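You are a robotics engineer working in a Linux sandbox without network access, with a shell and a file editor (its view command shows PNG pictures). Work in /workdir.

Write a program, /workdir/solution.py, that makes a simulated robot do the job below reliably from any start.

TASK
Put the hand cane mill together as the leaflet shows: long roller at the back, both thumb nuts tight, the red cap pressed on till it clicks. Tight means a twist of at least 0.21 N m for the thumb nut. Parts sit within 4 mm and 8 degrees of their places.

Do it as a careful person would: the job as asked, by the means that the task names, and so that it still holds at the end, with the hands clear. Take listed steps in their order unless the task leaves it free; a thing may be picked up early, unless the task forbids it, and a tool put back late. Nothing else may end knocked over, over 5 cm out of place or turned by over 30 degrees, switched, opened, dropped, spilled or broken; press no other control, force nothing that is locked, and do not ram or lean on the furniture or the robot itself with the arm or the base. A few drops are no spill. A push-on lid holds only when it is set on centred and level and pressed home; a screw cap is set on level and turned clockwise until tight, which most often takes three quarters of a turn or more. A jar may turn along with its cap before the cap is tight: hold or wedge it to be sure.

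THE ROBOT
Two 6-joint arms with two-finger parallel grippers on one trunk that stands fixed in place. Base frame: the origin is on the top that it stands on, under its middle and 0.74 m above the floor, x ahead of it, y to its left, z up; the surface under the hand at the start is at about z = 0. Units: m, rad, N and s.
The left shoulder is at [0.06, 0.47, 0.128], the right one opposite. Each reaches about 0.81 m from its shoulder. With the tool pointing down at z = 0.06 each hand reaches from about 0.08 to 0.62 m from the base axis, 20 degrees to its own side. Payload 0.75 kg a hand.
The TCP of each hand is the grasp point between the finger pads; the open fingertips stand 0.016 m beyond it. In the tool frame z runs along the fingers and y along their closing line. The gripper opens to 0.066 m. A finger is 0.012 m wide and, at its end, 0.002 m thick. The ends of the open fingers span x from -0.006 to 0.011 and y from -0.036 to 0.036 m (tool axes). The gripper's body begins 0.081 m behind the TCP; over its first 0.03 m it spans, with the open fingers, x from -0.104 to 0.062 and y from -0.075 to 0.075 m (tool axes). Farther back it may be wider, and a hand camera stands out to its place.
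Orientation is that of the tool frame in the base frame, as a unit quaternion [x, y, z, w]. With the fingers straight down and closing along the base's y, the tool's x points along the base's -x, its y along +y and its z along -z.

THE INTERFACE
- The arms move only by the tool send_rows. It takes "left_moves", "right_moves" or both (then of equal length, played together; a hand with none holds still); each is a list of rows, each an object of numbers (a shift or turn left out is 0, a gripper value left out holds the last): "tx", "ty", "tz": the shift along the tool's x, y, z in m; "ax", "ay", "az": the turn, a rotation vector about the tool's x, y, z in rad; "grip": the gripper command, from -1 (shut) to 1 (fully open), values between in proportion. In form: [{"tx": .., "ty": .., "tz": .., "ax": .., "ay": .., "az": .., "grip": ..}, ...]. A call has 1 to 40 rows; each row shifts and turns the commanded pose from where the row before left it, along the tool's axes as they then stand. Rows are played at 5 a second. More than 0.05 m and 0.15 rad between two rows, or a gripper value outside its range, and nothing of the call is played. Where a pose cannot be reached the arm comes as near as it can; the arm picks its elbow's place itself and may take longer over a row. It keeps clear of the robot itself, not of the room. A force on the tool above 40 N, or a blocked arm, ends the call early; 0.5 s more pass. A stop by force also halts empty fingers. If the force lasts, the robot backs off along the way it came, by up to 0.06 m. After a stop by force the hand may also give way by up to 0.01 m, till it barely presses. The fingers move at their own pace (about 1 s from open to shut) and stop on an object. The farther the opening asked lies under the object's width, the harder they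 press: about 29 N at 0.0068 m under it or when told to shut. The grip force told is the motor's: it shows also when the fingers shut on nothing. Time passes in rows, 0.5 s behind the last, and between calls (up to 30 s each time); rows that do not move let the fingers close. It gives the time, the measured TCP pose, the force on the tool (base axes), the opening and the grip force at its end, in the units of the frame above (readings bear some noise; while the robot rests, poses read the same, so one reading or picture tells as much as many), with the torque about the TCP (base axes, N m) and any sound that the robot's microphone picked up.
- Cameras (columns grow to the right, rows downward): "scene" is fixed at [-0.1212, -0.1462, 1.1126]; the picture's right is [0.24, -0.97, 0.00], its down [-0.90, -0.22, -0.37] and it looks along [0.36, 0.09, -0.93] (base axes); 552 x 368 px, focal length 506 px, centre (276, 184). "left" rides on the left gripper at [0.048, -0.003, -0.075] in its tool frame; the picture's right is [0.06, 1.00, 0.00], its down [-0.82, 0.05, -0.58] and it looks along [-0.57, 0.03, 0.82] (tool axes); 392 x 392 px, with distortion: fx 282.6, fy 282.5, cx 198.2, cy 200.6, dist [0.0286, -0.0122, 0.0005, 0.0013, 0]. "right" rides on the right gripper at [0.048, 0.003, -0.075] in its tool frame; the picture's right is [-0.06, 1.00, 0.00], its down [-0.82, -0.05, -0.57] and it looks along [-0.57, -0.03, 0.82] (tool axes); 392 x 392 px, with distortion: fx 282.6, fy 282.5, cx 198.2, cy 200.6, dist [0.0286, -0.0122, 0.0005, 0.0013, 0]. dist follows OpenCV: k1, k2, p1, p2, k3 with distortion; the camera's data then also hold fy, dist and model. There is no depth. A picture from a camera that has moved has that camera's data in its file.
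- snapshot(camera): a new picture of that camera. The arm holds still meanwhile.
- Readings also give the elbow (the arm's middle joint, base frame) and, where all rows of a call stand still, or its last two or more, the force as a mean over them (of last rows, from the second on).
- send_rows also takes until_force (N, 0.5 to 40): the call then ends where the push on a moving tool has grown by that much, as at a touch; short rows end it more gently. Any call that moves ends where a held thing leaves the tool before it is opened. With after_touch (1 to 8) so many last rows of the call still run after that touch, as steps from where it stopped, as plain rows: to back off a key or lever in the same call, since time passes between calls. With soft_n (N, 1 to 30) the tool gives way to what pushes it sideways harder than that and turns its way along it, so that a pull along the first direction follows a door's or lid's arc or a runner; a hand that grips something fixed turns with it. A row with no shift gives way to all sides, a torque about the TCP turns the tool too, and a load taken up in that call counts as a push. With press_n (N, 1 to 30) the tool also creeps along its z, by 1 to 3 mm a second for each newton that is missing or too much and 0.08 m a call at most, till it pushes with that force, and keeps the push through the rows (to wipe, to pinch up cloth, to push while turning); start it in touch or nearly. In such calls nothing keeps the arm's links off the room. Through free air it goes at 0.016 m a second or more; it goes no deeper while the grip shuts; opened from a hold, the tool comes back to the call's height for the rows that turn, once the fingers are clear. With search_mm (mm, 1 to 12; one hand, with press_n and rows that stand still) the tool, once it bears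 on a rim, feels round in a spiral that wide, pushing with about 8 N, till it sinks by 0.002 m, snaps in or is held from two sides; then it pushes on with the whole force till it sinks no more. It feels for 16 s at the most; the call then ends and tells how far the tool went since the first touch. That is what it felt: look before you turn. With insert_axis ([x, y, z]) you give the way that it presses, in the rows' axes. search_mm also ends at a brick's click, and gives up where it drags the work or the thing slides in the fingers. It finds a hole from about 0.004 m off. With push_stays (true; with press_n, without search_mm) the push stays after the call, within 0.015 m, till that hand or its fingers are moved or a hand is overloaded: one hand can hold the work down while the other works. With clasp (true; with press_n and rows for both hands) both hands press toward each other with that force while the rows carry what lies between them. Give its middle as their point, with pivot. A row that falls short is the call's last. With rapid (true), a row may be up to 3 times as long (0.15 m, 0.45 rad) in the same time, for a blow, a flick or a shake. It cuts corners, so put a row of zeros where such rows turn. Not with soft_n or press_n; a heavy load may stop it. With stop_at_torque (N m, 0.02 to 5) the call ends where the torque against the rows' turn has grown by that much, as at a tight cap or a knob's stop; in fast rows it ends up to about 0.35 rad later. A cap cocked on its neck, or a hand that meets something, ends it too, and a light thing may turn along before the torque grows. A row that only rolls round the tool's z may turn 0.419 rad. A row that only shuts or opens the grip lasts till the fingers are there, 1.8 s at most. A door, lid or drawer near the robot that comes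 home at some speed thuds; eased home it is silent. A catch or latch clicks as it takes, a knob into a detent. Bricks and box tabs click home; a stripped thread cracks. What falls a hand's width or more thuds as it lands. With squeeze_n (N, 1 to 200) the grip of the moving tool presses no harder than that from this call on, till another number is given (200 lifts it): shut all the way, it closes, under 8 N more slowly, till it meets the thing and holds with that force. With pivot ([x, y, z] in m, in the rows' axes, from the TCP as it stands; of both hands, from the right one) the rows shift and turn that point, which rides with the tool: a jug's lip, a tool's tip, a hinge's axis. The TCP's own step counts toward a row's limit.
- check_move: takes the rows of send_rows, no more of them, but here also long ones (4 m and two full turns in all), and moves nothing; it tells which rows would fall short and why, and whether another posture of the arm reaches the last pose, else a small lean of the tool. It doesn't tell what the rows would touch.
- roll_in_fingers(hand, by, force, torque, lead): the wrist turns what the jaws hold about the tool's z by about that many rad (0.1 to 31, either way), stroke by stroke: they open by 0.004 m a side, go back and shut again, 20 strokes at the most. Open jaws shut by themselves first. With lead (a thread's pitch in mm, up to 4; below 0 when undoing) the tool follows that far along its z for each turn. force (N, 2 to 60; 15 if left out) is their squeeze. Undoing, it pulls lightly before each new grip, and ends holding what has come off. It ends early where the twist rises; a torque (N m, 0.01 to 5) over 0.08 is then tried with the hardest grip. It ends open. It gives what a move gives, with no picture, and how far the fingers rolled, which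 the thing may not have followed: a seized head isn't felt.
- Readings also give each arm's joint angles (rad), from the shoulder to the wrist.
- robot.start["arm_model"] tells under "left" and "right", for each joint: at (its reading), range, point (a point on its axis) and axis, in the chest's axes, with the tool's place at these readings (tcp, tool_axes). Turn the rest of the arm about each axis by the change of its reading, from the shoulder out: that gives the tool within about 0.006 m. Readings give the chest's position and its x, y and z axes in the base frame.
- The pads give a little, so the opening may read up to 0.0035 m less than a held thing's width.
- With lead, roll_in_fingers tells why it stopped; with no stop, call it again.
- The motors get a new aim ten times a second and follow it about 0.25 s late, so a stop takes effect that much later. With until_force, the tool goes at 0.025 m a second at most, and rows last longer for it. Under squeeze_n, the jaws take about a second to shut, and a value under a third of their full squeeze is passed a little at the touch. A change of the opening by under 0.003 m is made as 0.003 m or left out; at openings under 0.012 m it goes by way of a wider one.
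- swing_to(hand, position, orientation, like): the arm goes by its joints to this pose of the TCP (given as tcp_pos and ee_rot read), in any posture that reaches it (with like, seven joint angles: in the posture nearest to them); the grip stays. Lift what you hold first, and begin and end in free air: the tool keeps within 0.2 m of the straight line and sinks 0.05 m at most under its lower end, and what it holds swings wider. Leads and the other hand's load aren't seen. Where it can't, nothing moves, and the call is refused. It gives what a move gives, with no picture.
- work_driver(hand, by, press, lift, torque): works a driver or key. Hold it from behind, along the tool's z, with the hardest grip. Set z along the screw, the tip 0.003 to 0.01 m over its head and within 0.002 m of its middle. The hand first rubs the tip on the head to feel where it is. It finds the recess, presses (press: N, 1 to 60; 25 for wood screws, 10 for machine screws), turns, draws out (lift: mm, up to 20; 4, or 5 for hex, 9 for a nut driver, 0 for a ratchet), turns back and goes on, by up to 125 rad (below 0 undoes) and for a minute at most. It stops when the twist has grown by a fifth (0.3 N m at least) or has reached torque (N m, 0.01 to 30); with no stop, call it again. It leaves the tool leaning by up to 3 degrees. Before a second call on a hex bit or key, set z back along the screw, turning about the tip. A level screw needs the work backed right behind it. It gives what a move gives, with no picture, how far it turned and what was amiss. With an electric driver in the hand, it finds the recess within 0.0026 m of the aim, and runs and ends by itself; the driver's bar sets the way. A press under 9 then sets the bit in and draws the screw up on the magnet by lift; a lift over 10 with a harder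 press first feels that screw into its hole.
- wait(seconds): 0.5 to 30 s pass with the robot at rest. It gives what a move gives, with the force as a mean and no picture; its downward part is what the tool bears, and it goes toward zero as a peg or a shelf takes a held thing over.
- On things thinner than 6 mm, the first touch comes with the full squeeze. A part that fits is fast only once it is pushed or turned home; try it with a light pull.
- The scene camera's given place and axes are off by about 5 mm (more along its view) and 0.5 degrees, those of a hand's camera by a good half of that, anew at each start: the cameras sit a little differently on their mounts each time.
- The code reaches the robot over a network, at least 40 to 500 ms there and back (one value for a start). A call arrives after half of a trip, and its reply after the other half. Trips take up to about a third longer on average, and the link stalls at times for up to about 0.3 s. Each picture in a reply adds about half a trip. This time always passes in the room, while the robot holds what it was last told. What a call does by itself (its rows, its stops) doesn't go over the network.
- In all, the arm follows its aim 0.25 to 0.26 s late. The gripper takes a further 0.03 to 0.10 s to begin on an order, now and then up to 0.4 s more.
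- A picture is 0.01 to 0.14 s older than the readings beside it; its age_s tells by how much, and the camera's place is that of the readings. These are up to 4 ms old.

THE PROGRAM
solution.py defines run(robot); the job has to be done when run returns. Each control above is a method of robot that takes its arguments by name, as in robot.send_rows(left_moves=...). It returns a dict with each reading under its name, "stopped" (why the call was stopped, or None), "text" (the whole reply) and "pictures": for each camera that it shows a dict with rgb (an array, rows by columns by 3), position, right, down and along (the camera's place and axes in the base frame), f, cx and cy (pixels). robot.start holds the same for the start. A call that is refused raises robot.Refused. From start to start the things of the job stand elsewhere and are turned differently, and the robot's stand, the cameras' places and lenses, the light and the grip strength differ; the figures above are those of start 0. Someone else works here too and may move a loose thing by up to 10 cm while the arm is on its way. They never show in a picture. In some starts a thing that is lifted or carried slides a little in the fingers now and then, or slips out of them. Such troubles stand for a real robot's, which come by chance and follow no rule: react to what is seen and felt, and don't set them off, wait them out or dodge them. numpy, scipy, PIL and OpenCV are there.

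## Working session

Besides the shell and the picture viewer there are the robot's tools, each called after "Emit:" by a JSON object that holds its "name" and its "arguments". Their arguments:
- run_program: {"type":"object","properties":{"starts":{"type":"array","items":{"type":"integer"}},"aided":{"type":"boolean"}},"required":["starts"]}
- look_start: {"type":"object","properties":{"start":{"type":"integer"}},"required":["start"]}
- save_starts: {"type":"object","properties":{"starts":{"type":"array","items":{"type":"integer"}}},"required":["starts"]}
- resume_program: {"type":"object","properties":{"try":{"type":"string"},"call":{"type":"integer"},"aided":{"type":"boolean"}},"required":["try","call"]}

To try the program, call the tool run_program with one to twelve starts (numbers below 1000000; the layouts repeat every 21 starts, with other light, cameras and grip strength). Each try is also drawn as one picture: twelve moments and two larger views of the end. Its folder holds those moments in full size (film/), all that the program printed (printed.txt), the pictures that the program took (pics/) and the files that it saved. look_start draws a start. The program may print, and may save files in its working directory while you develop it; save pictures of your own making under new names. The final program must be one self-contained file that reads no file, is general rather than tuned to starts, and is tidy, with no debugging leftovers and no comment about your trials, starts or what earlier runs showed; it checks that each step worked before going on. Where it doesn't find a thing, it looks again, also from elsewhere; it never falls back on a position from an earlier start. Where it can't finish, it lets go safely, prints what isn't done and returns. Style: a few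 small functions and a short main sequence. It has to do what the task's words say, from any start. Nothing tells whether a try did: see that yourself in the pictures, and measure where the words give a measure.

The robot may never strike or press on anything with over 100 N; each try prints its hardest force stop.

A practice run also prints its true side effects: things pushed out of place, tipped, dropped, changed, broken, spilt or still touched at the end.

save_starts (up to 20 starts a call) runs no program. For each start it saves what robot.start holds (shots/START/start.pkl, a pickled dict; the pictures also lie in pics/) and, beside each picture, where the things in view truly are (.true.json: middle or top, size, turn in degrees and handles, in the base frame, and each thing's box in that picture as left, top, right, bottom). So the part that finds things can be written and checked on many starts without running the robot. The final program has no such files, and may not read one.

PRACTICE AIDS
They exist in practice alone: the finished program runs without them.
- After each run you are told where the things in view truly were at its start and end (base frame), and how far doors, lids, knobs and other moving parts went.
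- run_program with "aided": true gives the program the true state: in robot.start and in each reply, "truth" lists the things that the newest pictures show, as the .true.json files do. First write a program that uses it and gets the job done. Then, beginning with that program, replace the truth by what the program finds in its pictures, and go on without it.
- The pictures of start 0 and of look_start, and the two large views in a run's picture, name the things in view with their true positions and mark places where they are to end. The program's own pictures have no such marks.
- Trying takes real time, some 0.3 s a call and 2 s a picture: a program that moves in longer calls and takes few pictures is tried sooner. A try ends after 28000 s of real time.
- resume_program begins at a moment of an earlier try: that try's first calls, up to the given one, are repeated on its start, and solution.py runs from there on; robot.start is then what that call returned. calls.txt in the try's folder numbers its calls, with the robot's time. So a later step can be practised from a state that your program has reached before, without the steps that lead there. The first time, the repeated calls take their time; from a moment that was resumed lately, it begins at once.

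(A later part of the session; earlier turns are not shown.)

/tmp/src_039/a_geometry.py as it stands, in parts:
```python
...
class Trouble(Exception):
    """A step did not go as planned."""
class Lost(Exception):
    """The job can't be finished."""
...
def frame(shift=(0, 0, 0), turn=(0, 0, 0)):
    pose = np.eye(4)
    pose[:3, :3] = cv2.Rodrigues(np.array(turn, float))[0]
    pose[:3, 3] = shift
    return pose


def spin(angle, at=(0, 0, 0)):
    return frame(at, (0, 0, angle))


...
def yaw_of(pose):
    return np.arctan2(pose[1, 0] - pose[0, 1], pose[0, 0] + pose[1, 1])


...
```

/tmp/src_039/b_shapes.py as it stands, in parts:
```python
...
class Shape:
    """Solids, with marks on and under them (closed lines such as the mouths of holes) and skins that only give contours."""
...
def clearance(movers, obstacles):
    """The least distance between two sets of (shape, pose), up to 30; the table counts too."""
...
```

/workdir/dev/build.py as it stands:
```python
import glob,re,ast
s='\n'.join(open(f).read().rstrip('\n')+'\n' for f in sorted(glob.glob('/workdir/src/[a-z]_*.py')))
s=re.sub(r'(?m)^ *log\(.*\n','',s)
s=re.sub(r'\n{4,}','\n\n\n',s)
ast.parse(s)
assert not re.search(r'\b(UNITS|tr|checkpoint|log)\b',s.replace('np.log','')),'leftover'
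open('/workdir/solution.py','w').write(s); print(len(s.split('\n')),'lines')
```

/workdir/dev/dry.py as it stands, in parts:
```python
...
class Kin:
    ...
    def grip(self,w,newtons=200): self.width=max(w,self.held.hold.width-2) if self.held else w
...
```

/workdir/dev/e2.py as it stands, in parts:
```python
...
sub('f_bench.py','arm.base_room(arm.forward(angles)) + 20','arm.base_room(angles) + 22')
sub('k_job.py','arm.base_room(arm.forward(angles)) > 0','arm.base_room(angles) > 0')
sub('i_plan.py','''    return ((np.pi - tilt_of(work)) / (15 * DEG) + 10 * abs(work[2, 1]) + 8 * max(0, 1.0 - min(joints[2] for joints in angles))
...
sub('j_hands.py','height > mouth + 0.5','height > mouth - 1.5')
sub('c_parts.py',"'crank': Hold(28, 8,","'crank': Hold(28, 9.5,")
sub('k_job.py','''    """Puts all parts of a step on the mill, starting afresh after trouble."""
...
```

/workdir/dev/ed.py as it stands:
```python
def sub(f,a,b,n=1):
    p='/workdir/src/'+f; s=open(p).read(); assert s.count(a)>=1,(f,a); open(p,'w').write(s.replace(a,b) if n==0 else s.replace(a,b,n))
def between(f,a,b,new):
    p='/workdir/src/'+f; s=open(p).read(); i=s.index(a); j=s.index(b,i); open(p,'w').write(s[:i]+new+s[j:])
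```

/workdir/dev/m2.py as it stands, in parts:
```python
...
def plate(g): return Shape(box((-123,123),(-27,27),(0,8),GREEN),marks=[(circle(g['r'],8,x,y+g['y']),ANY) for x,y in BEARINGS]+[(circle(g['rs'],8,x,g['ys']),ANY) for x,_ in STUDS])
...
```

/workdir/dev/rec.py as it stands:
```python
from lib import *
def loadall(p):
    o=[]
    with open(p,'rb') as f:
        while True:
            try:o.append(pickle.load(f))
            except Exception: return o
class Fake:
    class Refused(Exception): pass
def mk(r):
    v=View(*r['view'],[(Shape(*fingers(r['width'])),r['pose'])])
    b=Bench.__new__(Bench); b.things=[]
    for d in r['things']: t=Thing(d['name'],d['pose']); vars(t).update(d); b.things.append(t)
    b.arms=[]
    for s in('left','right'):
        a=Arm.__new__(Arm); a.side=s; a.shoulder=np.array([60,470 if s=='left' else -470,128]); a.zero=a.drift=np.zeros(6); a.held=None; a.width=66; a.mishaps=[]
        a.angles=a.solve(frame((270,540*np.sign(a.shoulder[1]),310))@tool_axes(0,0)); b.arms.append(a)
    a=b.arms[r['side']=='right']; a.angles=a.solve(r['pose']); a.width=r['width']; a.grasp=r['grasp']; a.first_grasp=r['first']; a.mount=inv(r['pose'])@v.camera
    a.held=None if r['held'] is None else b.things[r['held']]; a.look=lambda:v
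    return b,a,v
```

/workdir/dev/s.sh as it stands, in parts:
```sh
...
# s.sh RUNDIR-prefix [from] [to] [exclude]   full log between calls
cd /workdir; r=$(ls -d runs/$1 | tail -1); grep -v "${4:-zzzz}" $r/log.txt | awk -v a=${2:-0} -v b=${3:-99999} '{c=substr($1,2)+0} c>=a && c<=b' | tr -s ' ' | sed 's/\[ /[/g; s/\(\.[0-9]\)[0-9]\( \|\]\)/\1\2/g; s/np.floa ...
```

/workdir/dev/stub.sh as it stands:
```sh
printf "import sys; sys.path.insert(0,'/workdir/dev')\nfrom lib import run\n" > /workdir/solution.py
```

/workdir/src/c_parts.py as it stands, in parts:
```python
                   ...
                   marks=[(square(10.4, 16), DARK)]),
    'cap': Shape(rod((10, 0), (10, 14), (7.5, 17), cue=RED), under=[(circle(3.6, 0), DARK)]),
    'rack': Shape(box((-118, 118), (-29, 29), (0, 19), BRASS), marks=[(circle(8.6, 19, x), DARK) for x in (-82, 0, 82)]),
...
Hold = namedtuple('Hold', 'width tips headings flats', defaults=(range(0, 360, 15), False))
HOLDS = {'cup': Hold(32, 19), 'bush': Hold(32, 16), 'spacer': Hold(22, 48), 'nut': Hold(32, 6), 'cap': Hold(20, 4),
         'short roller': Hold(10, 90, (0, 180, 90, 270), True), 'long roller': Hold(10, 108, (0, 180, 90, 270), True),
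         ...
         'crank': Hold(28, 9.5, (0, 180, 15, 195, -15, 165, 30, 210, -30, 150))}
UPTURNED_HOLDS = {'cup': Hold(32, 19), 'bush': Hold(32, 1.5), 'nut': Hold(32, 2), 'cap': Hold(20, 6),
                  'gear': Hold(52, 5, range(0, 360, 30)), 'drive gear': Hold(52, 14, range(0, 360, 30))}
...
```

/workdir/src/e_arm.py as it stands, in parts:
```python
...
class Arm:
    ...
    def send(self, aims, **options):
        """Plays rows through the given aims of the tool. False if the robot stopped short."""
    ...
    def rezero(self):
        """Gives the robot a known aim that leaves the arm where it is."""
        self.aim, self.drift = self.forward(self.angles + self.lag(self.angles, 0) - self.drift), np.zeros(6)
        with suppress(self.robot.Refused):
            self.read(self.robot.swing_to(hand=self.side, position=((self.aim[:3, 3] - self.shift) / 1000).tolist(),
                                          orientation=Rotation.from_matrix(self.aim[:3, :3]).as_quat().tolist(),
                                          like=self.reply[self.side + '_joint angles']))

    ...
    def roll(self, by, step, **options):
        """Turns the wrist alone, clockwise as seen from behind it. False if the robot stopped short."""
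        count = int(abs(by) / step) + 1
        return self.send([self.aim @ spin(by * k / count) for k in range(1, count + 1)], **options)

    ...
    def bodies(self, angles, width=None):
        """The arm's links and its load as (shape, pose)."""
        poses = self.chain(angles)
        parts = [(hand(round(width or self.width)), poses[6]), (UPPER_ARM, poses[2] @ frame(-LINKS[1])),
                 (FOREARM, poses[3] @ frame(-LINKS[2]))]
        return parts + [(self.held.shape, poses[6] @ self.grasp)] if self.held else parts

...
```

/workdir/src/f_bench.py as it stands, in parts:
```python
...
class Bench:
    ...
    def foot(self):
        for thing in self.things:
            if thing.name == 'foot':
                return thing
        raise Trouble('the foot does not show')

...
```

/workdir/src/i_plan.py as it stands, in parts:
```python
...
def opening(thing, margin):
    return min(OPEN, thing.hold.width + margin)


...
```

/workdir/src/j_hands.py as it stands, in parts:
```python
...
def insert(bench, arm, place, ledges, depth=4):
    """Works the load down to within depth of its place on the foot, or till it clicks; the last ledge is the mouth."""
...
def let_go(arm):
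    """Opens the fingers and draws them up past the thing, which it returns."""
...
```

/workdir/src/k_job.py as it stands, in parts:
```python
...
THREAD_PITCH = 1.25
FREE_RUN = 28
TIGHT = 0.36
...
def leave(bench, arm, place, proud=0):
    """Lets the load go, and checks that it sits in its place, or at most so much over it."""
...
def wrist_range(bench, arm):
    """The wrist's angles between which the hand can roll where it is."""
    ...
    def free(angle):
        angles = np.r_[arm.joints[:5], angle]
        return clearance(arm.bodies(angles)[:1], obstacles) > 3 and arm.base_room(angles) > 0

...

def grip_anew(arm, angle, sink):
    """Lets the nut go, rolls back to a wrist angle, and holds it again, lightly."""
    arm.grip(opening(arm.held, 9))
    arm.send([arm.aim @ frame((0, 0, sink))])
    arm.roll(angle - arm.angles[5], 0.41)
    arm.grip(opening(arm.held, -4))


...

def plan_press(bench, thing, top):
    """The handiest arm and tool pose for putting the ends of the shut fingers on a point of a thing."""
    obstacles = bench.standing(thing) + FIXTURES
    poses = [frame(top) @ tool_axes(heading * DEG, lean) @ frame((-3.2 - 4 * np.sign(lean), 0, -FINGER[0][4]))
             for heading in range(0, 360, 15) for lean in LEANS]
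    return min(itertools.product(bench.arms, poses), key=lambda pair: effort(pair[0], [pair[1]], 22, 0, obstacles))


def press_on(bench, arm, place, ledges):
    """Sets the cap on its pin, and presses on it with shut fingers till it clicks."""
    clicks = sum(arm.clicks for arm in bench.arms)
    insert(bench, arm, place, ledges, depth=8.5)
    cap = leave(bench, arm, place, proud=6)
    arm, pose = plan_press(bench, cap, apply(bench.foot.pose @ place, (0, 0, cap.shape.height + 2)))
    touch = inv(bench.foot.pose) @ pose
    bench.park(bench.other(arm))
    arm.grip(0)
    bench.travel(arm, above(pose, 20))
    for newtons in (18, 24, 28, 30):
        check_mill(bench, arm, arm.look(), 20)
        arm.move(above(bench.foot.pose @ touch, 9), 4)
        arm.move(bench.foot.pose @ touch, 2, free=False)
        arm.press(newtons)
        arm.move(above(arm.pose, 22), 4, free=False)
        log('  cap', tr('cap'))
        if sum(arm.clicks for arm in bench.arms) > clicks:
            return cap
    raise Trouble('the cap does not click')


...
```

```bash
cd /workdir; for r in runs/041_start3[678] runs/041_start4*; do echo "== $r"; grep -h "RANGE\|stroke\|TIGHTEN" $r/log.txt | tr -s ' ' | sed 's/\[ /[/g; s/np.float64//g' | cut -c1-140 | awk '/RANGE/{print} /TIGHTEN/{print p2; print p1; print} {p2=p1; p1=$0}'; done
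```

```text
== runs/041_start36
c716 #156 RANGE -2.75 2.75
c750 #156 stroke 33.5 True 0.03 [-0.6 -0.2 0.3] [([104.7, 10.7, 116.0], 273, 0)]
c757 #156 stroke 38.1 False 0.0 [1.8 0.8 0.6] [([104.7, 10.7, 115.0], 25, 0)]
c761 #156 TIGHTEN [0.26 0.34 0.42]
c827 #172 RANGE -2.75 2.75
c861 #172 stroke 33.5 True 0.04 [1.8 -3.5 2.5] [([104.7, 10.7, 115.0], 20, 0)]
c868 #172 stroke 37.8 False 0.0 [0.2 -1.2 -1.8] [([104.7, 10.7, 115.0], 20, 0)]
c871 #172 TIGHTEN [0.33 0.4 ]
== runs/041_start37
c711 #160 RANGE -2.75 2.75
c745 #160 stroke 33.5 True 0.09 [0.5 1.8 -0.1] []
c752 #160 stroke 37.9 False -0.01 [0.9 3.8 -0.8] []
c755 #160 TIGHTEN [0.29 0.37]
c784 #170 RANGE -2.75 2.75
c818 #170 stroke 33.5 True 0.02 [-0.1 -0.3 0.5] [([105.3, 10.2, 116.0], 295, 0)]
c825 #170 stroke 37.9 False 0.01 [1. 1.2 2.9] [([105.3, 10.2, 115.0], 43, 0)]
c828 #170 TIGHTEN [0.32 0.39]
== runs/041_start38
c665 #149 RANGE -2.75 2.75
c705 #149 stroke 39.0 True 0.03 [-0.3 -0.3 0.9] [([-104.4, 11.7, 115.0], 13, 0)]
c711 #149 stroke 40.6 False -0.02 [-0.3 1. -1.2] [([-104.4, 11.7, 115.0], 280, 0)]
c716 #149 TIGHTEN [0.26 0.31 0.32 0.38]
c781 #165 RANGE -2.75 2.75
c815 #165 stroke 33.5 True 0.05 [-0.4 1.4 -0.2] [([-104.4, 11.7, 115.0], 272, 0)]
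c822 #165 stroke 38.2 False 0.0 [2.6 -1.9 0.5] [([-104.4, 11.7, 115.0], 272, 0)]
c825 #165 TIGHTEN [0.31 0.37]
== runs/041_start40
c582 #134 RANGE -2.75 2.75
c616 #134 stroke 33.5 True -0.02 [-0.6 -2.2 0.3] [([-105.2, 11.7, 116.0], 18, 0)]
c623 #134 stroke 38.2 False -0.02 [-0.3 -2.2 -0.7] [([-105.2, 11.7, 115.0], 113, 0)]
c627 #134 TIGHTEN [0.24 0.29 0.41]
c694 #150 RANGE -2.75 2.75
c728 #150 stroke 33.5 True 0.02 [2. -0.8 1.8] [([-104.2, 11.5, 115.0], 107, 0)]
c735 #150 stroke 37.9 False -0.01 [1.1 -2. 2.3] [([-104.2, 11.5, 115.0], 107, 0)]
c738 #150 TIGHTEN [0.31 0.42]
== runs/041_start41
c623 #151 RANGE -2.75 2.75
c657 #151 stroke 33.5 True 0.03 [0.5 3.6 -0.9] [([105.3, 12.0, 116.0], 107, 0)]
c664 #151 stroke 38.1 False 0.01 [0.7 5.8 2.7] [([105.3, 12.0, 115.0], 198, 0)]
c667 #151 TIGHTEN [0.35 0.41]
c731 #167 RANGE -2.75 2.75
c765 #167 stroke 33.5 True 0.06 [-0.2 0.7 -0.5] [([105.3, 12.0, 115.0], 195, 0)]
c772 #167 stroke 37.9 False -0.02 [-0.3 -0.5 0.1] [([105.3, 12.0, 115.0], 195, 0)]
c780 #167 TIGHTEN [0.22 0.25 0.3 0.33 0.34 0.35 0.43]
== runs/041_start42
c659 #146 RANGE -2.75 2.75
c693 #146 stroke 33.5 True 0.1 [0.4 -0.3 0.1] [([104.4, 10.4, 116.0], 80, 0)]
c700 #146 stroke 38.2 False 0.02 [-0.6 0. -0.3] [([105.4, 10.2, 115.0], 178, 0)]
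c704 #146 TIGHTEN [0.3 0.31 0.38]
c774 #164 RANGE -2.75 2.75
c808 #164 stroke 33.5 True 0.02 [-0.1 -0.2 0.4] [([104.4, 10.4, 115.0], 172, 0)]
c814 #164 stroke 37.5 False -0.02 [0.9 3.9 1.3] [([104.4, 10.4, 115.0], 172, 0)]
c826 #164 TIGHTEN [0.18 0.21 0.27 0.21 0.07 0.15 0.26 0.29 0.29 0.33 0.38]
== runs/041_start43
c653 #151 RANGE -2.75 2.75
c687 #151 stroke 33.5 True 0.03 [1. 3. 3.] [([-104.6, 11.0, 116.0], 208, 0)]
c694 #151 stroke 37.8 False 0.03 [2.4 2.4 -0.7] [([-104.6, 11.0, 115.0], 324, 0)]
c697 #151 TIGHTEN [0.33 0.42]
c725 #161 RANGE -2.75 2.75
c759 #161 stroke 33.5 True -0.01 [0.9 2.4 0.3] [([-104.6, 11.0, 115.0], 320, 0)]
c766 #161 stroke 38.1 False 0.02 [0.3 2.1 1.2] [([-104.6, 11.0, 115.0], 320, 0)]
c770 #161 TIGHTEN [0.27 0.35 0.38]
== runs/041_start45
c700 #148 RANGE -2.75 2.75
c734 #148 stroke 33.5 True 0.01 [0.7 2.6 4.7] []
c741 #148 stroke 38.1 False 0.0 [1.4 1.3 -1.4] []
c744 #148 TIGHTEN [0.34 0.41]
c775 #160 RANGE -2.75 2.75
c809 #160 stroke 33.5 True 0.04 [1.3 4.1 0.1] [([-104.4, 11.2, 116.0], 329, 0)]
c816 #160 stroke 38.0 False -0.03 [-0.9 -5.6 -0.4] [([-104.4, 11.2, 115.0], 70, 0)]
c820 #160 TIGHTEN [0.28 0.34 0.37]
== runs/041_start47
c718 #158 RANGE -2.75 2.75
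c752 #158 stroke 33.5 True 0.06 [-0.1 1.5 0.7] [([105.4, 11.4, 116.0], 291, 0)]
c759 #158 stroke 38.2 False 0.03 [0.6 1.5 -2.9] [([105.4, 11.4, 115.0], 27, 0)]
c762 #158 TIGHTEN [0.27 0.37]
c823 #174 RANGE -2.75 2.75
c857 #174 stroke 33.5 True 0.02 [0.1 0.3 0. ] [([105.4, 11.4, 115.0], 24, 0)]
c864 #174 stroke 38.2 False 0.0 [0.6 -0.5 -5.1] [([105.4, 11.4, 115.0], 24, 0)]
c867 #174 TIGHTEN [0.28 0.37]
== runs/041_start49
c657 #156 RANGE -2.75 2.75
c691 #156 stroke 33.5 True 0.02 [1.7 -1.6 -0.4] [([-105.4, 11.2, 116.0], 112, 0)]
c698 #156 stroke 37.8 False 0.0 [1.4 -2.9 0.1] [([-105.4, 11.2, 115.0], 222, 0)]
c702 #156 TIGHTEN [0.32 0.33 0.39]
c760 #174 RANGE -2.75 2.75
c794 #174 stroke 33.5 True 0.03 [0.4 -0.9 0.9] [([-105.4, 11.2, 115.0], 216, 0)]
c801 #174 stroke 37.9 False 0.02 [0.9 -2.6 0.3] [([-105.4, 11.2, 115.0], 216, 0)]
c804 #174 TIGHTEN [0.32 0.36]
```

```bash
cd /workdir; cp -r src /tmp/src_041; cd dev; cat ed.py; python3 - <<'E'
from ed import *
sub('c_parts.py',"'cap': Shape(rod((10, 0), (10, 14), (7.5, 17), cue=RED)","'cap': Shape(rod((10.85, 0), (10.85, 13.5), (8.1, 17), cue=RED)")
sub('c_parts.py',"'cap': Hold(20, 4)","'cap': Hold(22, 4)")
sub('c_parts.py',"'cap': Hold(20, 6)","'cap': Hold(22, 6)")
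sub('k_job.py',"FREE_RUN = 28","FREE_RUN = 31")
between('k_job.py','def grip_anew(','def plan_press(','''def grip_anew(arm, axis, angle, squeeze=8):
    """Lets the nut go, brings the tool back onto its axis and the wrist to an angle, and holds the nut again."""
    arm.grip(opening(arm.held, 11))
    arm.send([axis @ spin(yaw_of(inv(axis) @ arm.aim))])
    arm.roll(angle - arm.angles[5], 0.41)
    arm.grip(opening(arm.held, -squeeze))
    if arm.width < opening(arm.held, -3.6):
        raise Trouble('the nut left the fingers')


def tighten(arm):
    """Turns on in small steps till the twist is well over what is asked for; False if it stays low."""
    arm.grip(0)
    twists, width = [], arm.width
    while len(twists) < 14 and max(twists, default=0) < TIGHT and arm.width > width - 2:
        arm.roll(0.05, 0.1)
        twists.append(arm.twist)
    log('TIGHTEN', np.array(twists), width, arm.width)
    return np.mean(sorted(twists)[-2:]) > TIGHT - 0.07


def screw_on(bench, arm, place, ledges):
    """Sets a nut on its stud, runs it down in strokes of the wrist, slowly toward the end, and tightens it."""
    insert(bench, arm, place, ledges, depth=11.5)
    (first, last), turned = wrist_range(bench, arm), 0
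    log('RANGE', first, last)
    arm.rezero()
    axis = arm.aim @ frame((0, 0, 3))
    arm.send([axis])
    while turned < 2 * FREE_RUN and last - first > 1:
        before, (most, step) = arm.angles[5], (FREE_RUN - turned, 0.41) if turned < FREE_RUN - 1 else (3.8, 0.1)
        free = arm.roll(min(last - before, most), step, stop_at_torque=0.15)
        stroke = arm.angles[5] - before
        turned, axis = turned + stroke, axis @ frame((0, 0, stroke * THREAD_PITCH / (2 * np.pi)))
        log('  stroke', round(turned, 1), free, arm.twist, arm.force, (arm.pose - bench.foot.pose @ place)[:3, 3], arm.width, tr('nut'))
        grip_anew(arm, axis, first, 4 if turned < FREE_RUN - 1 else 8)
        if free and turned < FREE_RUN + 12:
            continue
        if tighten(arm):
            break
        grip_anew(arm, axis, first)
    else:
        let_go(arm)
        raise Lost('a nut does not get tight')
    if turned < FREE_RUN / 2:
        print('A nut is tight before it is down on the plate.')
    return let_go(arm)


''')
sub('k_job.py',"depth=8.5)\n    cap = leave(bench, arm, place, proud=6)","depth=6.5)\n    cap = leave(bench, arm, place, proud=5)")
E
sed -n '/def grip_anew/,/^def plan_press/p' ../src/k_job.py
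```

```text
def sub(f,a,b,n=1):
    p='/workdir/src/'+f; s=open(p).read(); assert s.count(a)>=1,(f,a); open(p,'w').write(s.replace(a,b) if n==0 else s.replace(a,b,n))
def between(f,a,b,new):
    p='/workdir/src/'+f; s=open(p).read(); i=s.index(a); j=s.index(b,i); open(p,'w').write(s[:i]+new+s[j:])
def grip_anew(arm, axis, angle, squeeze=8):
    """Lets the nut go, brings the tool back onto its axis and the wrist to an angle, and holds the nut again."""
    arm.grip(opening(arm.held, 11))
    arm.send([axis @ spin(yaw_of(inv(axis) @ arm.aim))])
    arm.roll(angle - arm.angles[5], 0.41)
    arm.grip(opening(arm.held, -squeeze))
    if arm.width < opening(arm.held, -3.6):
        raise Trouble('the nut left the fingers')


def tighten(arm):
    """Turns on in small steps till the twist is well over what is asked for; False if it stays low."""
    arm.grip(0)
    twists, width = [], arm.width
    while len(twists) < 14 and max(twists, default=0) < TIGHT and arm.width > width - 2:
        arm.roll(0.05, 0.1)
        twists.append(arm.twist)
    log('TIGHTEN', np.array(twists), width, arm.width)
    return np.mean(sorted(twists)[-2:]) > TIGHT - 0.07


def screw_on(bench, arm, place, ledges):
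    """Sets a nut on its stud, runs it down in strokes of the wrist, slowly toward the end, and tightens it."""
    insert(bench, arm, place, ledges, depth=11.5)
    (first, last), turned = wrist_range(bench, arm), 0
    log('RANGE', first, last)
    arm.rezero()
    axis = arm.aim @ frame((0, 0, 3))
    arm.send([axis])
    while turned < 2 * FREE_RUN and last - first > 1:
        before, (most, step) = arm.angles[5], (FREE_RUN - turned, 0.41) if turned < FREE_RUN - 1 else (3.8, 0.1)
        free = arm.roll(min(last - before, most), step, stop_at_torque=0.15)
        stroke = arm.angles[5] - before
        turned, axis = turned + stroke, axis @ frame((0, 0, stroke * THREAD_PITCH / (2 * np.pi)))
        log('  stroke', round(turned, 1), free, arm.twist, arm.force, (arm.pose - bench.foot.pose @ place)[:3, 3], arm.width, tr('nut'))
        grip_anew(arm, axis, first, 4 if turned < FREE_RUN - 1 else 8)
        if free and turned < FREE_RUN + 12:
            continue
        if tighten(arm):
            break
        grip_anew(arm, axis, first)
    else:
        let_go(arm)
        raise Lost('a nut does not get tight')
    if turned < FREE_RUN / 2:
        print('A nut is tight before it is down on the plate.')
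    return let_go(arm)


def plan_press(bench, thing, top):
```

```bash
cd /workdir/dev; python3 - <<'E'
from ed import *
sub('k_job.py',"return clearance(arm.bodies(angles)[:1], obstacles) > 3 and","return clearance(arm.bodies(angles, opening(arm.held, 11))[:1], obstacles) > 2 and")
E
cd ..; grep -h "TROUBLE" runs/041_*/log.txt | cut -d' ' -f3- | sort | uniq -c | sort -rn; W=150 dev/s.sh 041_start37 245 275 ' at \[';  W=150 dev/s.sh 041_start49 435 475 ' at \['
```

```text
      4 TROUBLE the cap does not sit in its place
      4 TROUBLE the bush is not where it should be
      2 TROUBLE the right arm stopped short
      2 TROUBLE the left arm stopped short
      2 TROUBLE the fingers do not get round the spacer
      2 TROUBLE the cap left the fingers
      2 TROUBLE the cap is not where it should be
      2 TROUBLE the cap has shifted too far in the fingers
      1 TROUBLE the nut does not get tight
      1 TROUBLE the gear is not where it should be
      1 TROUBLE the fingers hold the roller by its corners
      1 TROUBLE the fingers do not get round the bush
      1 TROUBLE the cap does not go in
      1 TROUBLE no way to take the nut to its place
      1 TROUBLE no way to take the gear to its place
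c249 #42 MILL 0.8 405 [0.0 0.1 -0.0 -0.0 -0.1 -0.0]
c249 #42 LOAD bush 0.8 [-0.1 -0.0 0.5 0.0 -2.8 -0. ] 30.3
c249 #43 SEEN [-1.1 0.4 1.6 -0.8 -0.9 -0.2]
c249 #43 PECK bush [0. 0.] IN [0.7 1.0 1.6 ] T(-0 23 29) t4
c252 #44 MILL 0.8 470 [-0.2 0.2 -0.2 0.3 0.2 0.0]
c252 #45 RESULT bush 0.8 [-0.8 0.2 0.7 -0.2 -0.0 0.2] [([-39.9, -0.3, 28.0], 2, 0), ([-0.5, 23.0, 28.0], 77, 0)]
c252 #45 ===== bush t647 cpu121
c252 #45 PLAN bush right 12.6 lean 12 [188.2 104.5 18. ]
c255 #45 SIGHT bush 0.9 167 [0.5 -1.4 -3.1]
c258 #46 SIGHT bush 0.8 234 [0.5 0.1 -0.3]
c260 #47 SIGHT bush 0.8 261 [-0.0 0.1 -0.1]
c262 #48 miss [-3.3 1.7 -3.8 -0.0 -0.9 -0.0]
c262 #48 TROUBLE the fingers do not get round the bush
c262 #48 ===== bush t666 cpu122
c262 #48 PLAN bush right 13.2 lean 12 [189.1 103.4 14.3]
c265 #48 SIGHT bush 0.8 163 [-0.5 -0.9 -0.4 ]
c268 #49 SIGHT bush 0.9 205 [0.0 -0.1 0.2]
c270 #50 SIGHT bush 0.9 238 [-0.1 -0.1 0.1 ]
c272 #51 miss [-1.6 0.5 1.9 -0.0 -0.1 -0.0]
c275 #51 LOAD bush 0.7 [0.1 -0.1 -0.0 -0.0 -0.7 -0.0] 30.4
c437 #101 MILL 0.8 180 [-0.3 0.0 0.8 -0. 0.3 0.1]
c437 #101 LOAD spacer 0.7 [0.0 0.0 0.0 -0.2 0.6 0.0] 20.7
c437 #102 SEEN [0.7 0.0 0.3 0.8 0.1 -0.1]
c437 #102 PECK spacer [0. 0.] IN [0.0 -0.7 0.3] T(106 11 65) t0
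c440 #103 MILL 0.8 174 [0.1 0.0 0.0 -0.0 0.1 -0.0]
c440 #104 RESULT spacer 0.9 [0.4 -0.0 1.3 0.6 -0.2 -0.0] [([105.9, 10.7, 64.0], 222, 0)]
c440 #104 ===== spacer t899 cpu205
c440 #104 PLAN spacer left 17.9 lean 54 [546.0 414.7 11. ]
c444 #104 SIGHT spacer 0.7 128 [0.5 -0.6 -3.3]
c447 #105 SIGHT spacer 0.7 234 [-0.0 0.1 -0.7]
c449 #106 SIGHT spacer 0.8 252 [0.5 0.1 -1.1 ]
c451 #107 miss [4.7 -0.5 0.7 -0.0 0.6 0.3]
c451 #107 TROUBLE the fingers do not get round the spacer
c451 #107 ===== spacer t928 cpu205
c451 #107 SHIFT spacer [547.1 414.5 5.8]
c451 #107 PLAN spacer left 8.3 lean 90 [547.1 414.5 5.8]
c454 #107 SIGHT spacer 0.8 192 [-0.4 0.2 -1.0]
c457 #108 SIGHT spacer 0.9 228 [0.0 0.0 0.1]
c459 #109 SIGHT spacer 0.8 274 [0.0 0.0 0.0]
c461 #110 miss [2.8 1.5 3.9 -0.4 0.5 -0.2]
c461 #110 TROUBLE the fingers do not get round the spacer
c461 #110 ===== spacer t955 cpu211
c461 #110 PLAN spacer left 22.4 lean 54 [546.7 414.6 5.6]
c465 #110 SIGHT spacer 0.8 195 [-0.6 -0.0 -0.5 ]
c468 #111 SIGHT spacer 0.8 235 [-0.0 -0.0 0.3]
c470 #112 SIGHT spacer 0.7 255 [0.0 -0.1 0.3]
c472 #113 miss [-3.7 -0.1 1.0 -0.1 -0.5 0.7]
c475 #113 LOAD spacer 0.6 [1.8 -0.0 -0.3 0.0 1.1 -0.3] 20.5
c475 #114 OUTLOOK [-95.4 -29.9]
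```

```bash
cd /workdir/dev; cat cl.py; python3 cl.py 041_start37 255 272; python3 cl.py 041_start49 445 473; grep -h " miss" ../runs/04[01]_*/log.txt | sed 's/.*miss \[//; s/\]//' | awk '{print sqrt($1*$1+$2*$2+$3*$3)}' | sort -n | awk '{a[NR]=$1} END{print NR, a[int(NR*.5)],a[int(NR*.8)],a[int(NR*.9)],a[int(NR*.97)]}'
```

```text
"""cl.py run from to : calls with commanded and measured poses"""
from rec import *
run,a,b=sys.argv[1],int(sys.argv[2]),int(sys.argv[3])
C=loadall(f'/workdir/runs/{run}/calls.pkl')
for i,(n,k,r) in enumerate(C):
    if a<=i+1<=b:
        side=next((s for s in('left','right') if s+'_moves' in k),k.get('hand') or k.get('camera'))
        rows=k.get(side+'_moves',[])
        d=np.array([[x.get(q,0) for q in('tx','ty','tz')] for x in rows]).sum(0)*1000 if rows else ''
        g=[x['grip'] for x in rows if 'grip' in x]
        if side+'_tcp_pos' in r: print(f'c{i+1}',n[:5],side[0],len(rows),d,np.round(g,2) if g else '','->',np.array(r[side+'_tcp_pos'])*1000,'F',np.array(r[side+'_contact_force']),'w%.1f'%(r[side+'_grip_width']*1000),'gf',r[side+'_grip_force'],np.array(r[side+'_joint angles'])[[0,1,3,4,5,6]],(r.get('stopped') or '')[:60], 't%.1f'%r['time_s'])
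        else: print(f'c{i+1}',n,side)
c255 snapshot right
c256 send_ r 1 [0 0 0] [0.39] -> [182.  103.1  84.2] F [ 1.1  7.3 -1.2] w46.0 gf 0.2 [1.36 0.77 0.88 0.   1.32 0.1 ]  t657.7
c257 send_ r 8 [13.93 -1.62 57.96]  -> [180.8 102.7  42.2] F [0.7 0.9 1.9] w46.0 gf 0.0 [1.36 0.8  0.96 0.   1.21 0.11]  t659.9
c258 snapshot right
c259 send_ r 8 [ 2.09 -3.72 12.87]  -> [182.4 102.5  28.8] F [0.2 1.2 1.9] w46.0 gf 0.1 [1.36 0.81 0.99 0.   1.17 0.1 ]  t662.1
c260 snapshot right
c261 send_ r 7 [ -6.3    1.09 -19.5 ]  -> [182.7 102.4  32. ] F [ 1.7  5.6 -1.8] w46.0 gf 0.0 [1.36 0.8  0.99 0.01 1.17 0.09]  t664.2
c262 send_ r 5 [ 9.03 -2.11 19.52]  -> [183.8  99.   25.9] F [-0.8 -4.8  1.2] w46.0 gf 0.1 [1.36 0.81 0.99 0.   1.18 0.09]  t665.8
c263 send_ r 1 [0 0 0] [1.] -> [183.9  99.2  25.7] F [0.8 2.4 0.5] w66.0 gf 0.2 [1.36 0.81 0.99 0.   1.18 0.09]  t668.5
c264 send_ r 35 [-39.31   6.67 -50.97]  -> [180.   98.   77.4] F [-1.1 -2.7 -0.3] w66.0 gf 0.0 [ 1.38  0.75  0.93 -0.06  1.29 -2.75]  t676.1
c265 snapshot right
c266 send_ r 1 [0 0 0] [0.39] -> [179.5  97.7  76.5] F [0.1 1.2 2.7] w46.0 gf 0.0 [ 1.38  0.75  0.93 -0.06  1.29 -2.75]  t677.4
c267 send_ r 8 [-8.14  0.55 35.52]  -> [179.6  96.6  44.4] F [0.7 0.9 2.4] w46.0 gf 0.0 [ 1.38  0.77  1.01 -0.06  1.19 -2.75]  t679.6
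c268 snapshot right
c269 send_ r 8 [-3.1   0.13 13.88]  -> [178.9  94.4  27.1] F [1.  2.3 1.1] w46.0 gf 0.1 [ 1.38  0.78  1.04 -0.06  1.15 -2.75]  t681.9
c270 snapshot right
c271 send_ r 8 [ 3.59 -0.59 -4.71]  -> [179.2  96.1  31.1] F [-0.9 -8.3 -1.1] w46.0 gf 0.0 [ 1.38  0.79  1.02 -0.06  1.18 -2.73]  t684.2
c272 send_ r 6 [  2.82  -0.26 -13.77]  -> [179.6  96.7  31. ] F [ 2.7 10.4 -1.7] w46.0 gf 0.1 [ 1.38  0.79  1.02 -0.07  1.17 -2.73]  t686.0
c445 send_ l 1 [0 0 0] [0.09] -> [523.  419.   71.7] F [0.7 0.3 2. ] w35.7 gf 0.0 [ 0.27  0.21  2.   -0.82  0.53  0.85]  t912.9
c446 send_ l 14 [17.09 -9.73 21.45]  -> [521.7 418.8  42.5] F [ 0.9 -0.1  2.2] w35.7 gf 0.1 [ 0.28  0.28  2.03 -0.99  0.48  1.04]  t916.4
c447 snapshot left
c448 send_ l 24 [14.79 -6.6  18.71]  -> [521.6 418.4  20.7] F [-2.3 -0.1  8.2] w35.3 gf 0.1 [ 0.28  0.33  2.05 -1.1   0.45  1.17]  t922.2
c449 snapshot left
c450 send_ l 11 [2.27 1.54 1.78]  -> [521.8 418.3  20.5] F [-3.8 -0.5 12.2] w35.0 gf 0.0 [ 0.27  0.33  2.05 -1.1   0.44  1.15]  t925.4
c451 send_ l 9 [ 1.81 -0.3   0.38]  -> [521.8 418.5  20.5] F [-3.1  1.4  9.8] w35.2 gf 0.1 [ 0.27  0.33  2.05 -1.09  0.44  1.15]  t927.9
c452 send_ l 1 [0 0 0] [0.7] -> [522.4 426.3  23.3] F [-7.4  4.6  6.9] w54.7 gf 0.0 [ 0.26  0.32  2.05 -1.08  0.44  1.13]  t934.7
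c453 send_ l 40 [-72.51  23.65 -22.03]  -> [526.9 408.3  69.4] F [ 0.5 -0.3  2.6] w55.7 gf 0.0 [0.1  0.47 1.43 0.08 1.25 0.04]  t943.5
c454 snapshot left
c455 send_ l 1 [0 0 0] [0.09] -> [526.8 408.7  68.6] F [-0.7 -0.9  1.6] w35.7 gf 0.0 [0.1  0.47 1.44 0.08 1.24 0.04]  t944.9
c456 send_ l 8 [-1.16  5.11 24.93]  -> [527.7 411.1  42.8] F [-1.3 -0.4  1.8] w35.7 gf 0.0 [0.1  0.51 1.46 0.06 1.19 0.07]  t947.2
c457 snapshot left
c458 send_ l 12 [-1.32  2.71 23.79]  -> [530.  413.5  19.4] F [ 0.6 -0.5  2. ] w35.7 gf 0.1 [0.1  0.55 1.48 0.05 1.13 0.07]  t950.6
c459 snapshot left
c460 send_ l 7 [  0.75  -2.03 -13.44]  -> [527.4 413.8  20.1] F [ 7.5 -1.5 -1.1] w35.7 gf 0.2 [0.1  0.55 1.48 0.05 1.14 0.08]  t953.0
c461 send_ l 6 [-7.73 -0.92 -5.16]  -> [532.  412.7  24.4] F [ 1.1  0.1 -2.5] w35.7 gf 0.1 [0.1  0.55 1.47 0.05 1.14 0.08]  t954.9
c462 send_ l 1 [0 0 0] [0.7] -> [533.  412.7  25.7] F [-1.4  0.3 -2.3] w55.7 gf 0.1 [0.1  0.55 1.46 0.05 1.14 0.08]  t957.9
c463 send_ l 40 [   7.1     3.04 -105.58]  -> [517.4 422.1 129.2] F [ 6.1 -0.6 -0.2] w55.7 gf 0.0 [ 0.26  0.13  1.86 -0.53  0.76 -2.25]  t966.6
c464 send_ l 14 [-46.31  23.09  59.07]  -> [513.9 417.8  61.4] F [0.6 0.3 1.8] w55.7 gf 0.0 [ 0.28  0.22  2.02 -0.83  0.53 -2.26]  t970.1
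c465 snapshot left
c466 send_ l 1 [0 0 0] [0.09] -> [513.8 416.7  61. ] F [ 0.3 -0.8  1.8] w35.7 gf 0.1 [ 0.28  0.22  2.02 -0.83  0.52 -2.27]  t971.8
c467 send_ l 12 [-14.05   5.22  19.88]  -> [512.4 417.2  35.4] F [-2.  -0.2  0.1] w35.7 gf 0.0 [ 0.28  0.27  2.05 -0.94  0.47 -2.15]  t974.9
c468 snapshot left
c469 send_ l 24 [-11.97   4.74  18.88]  -> [515.4 418.   17.2] F [-4.9  0.9  7.9] w35.3 gf 0.0 [ 0.28  0.32  2.06 -1.07  0.45 -2.  ]  t980.7
c470 snapshot left
c471 send_ l 7 [-1.82 -0.76  0.6 ]  -> [515.2 418.   17.1] F [-1.2  0.9  7.8] w35.3 gf 0.0 [ 0.28  0.32  2.06 -1.07  0.45 -2.  ]  t983.1
c472 send_ l 8 [-1.47 -0.06  0.48]  -> [515.2 418.1  17. ] F [ 0.4 -0.3  9.6] w35.3 gf 0.0 [ 0.28  0.32  2.06 -1.07  0.45 -1.99]  t985.4
c473 send_ l 1 [0 0 0] [-1.] -> [513.8 414.7  15.3] F [ 0.4 -1.7  6.2] w20.5 gf 33.2 [ 0.29  0.32  2.06 -1.07  0.44 -2.  ]  t986.5
304 1.02557 1.29314 1.75935 2.609
```

```bash
cd /workdir; python3 dev/build.py && python3 -m pyflakes solution.py 2>&1 | head; cp solution.py /tmp/built.py; sh dev/stub.sh; cat solution.py
```

```text
1990 lines
python3.13: No module named pyflakes
import sys; sys.path.insert(0,'/workdir/dev')
from lib import run
```

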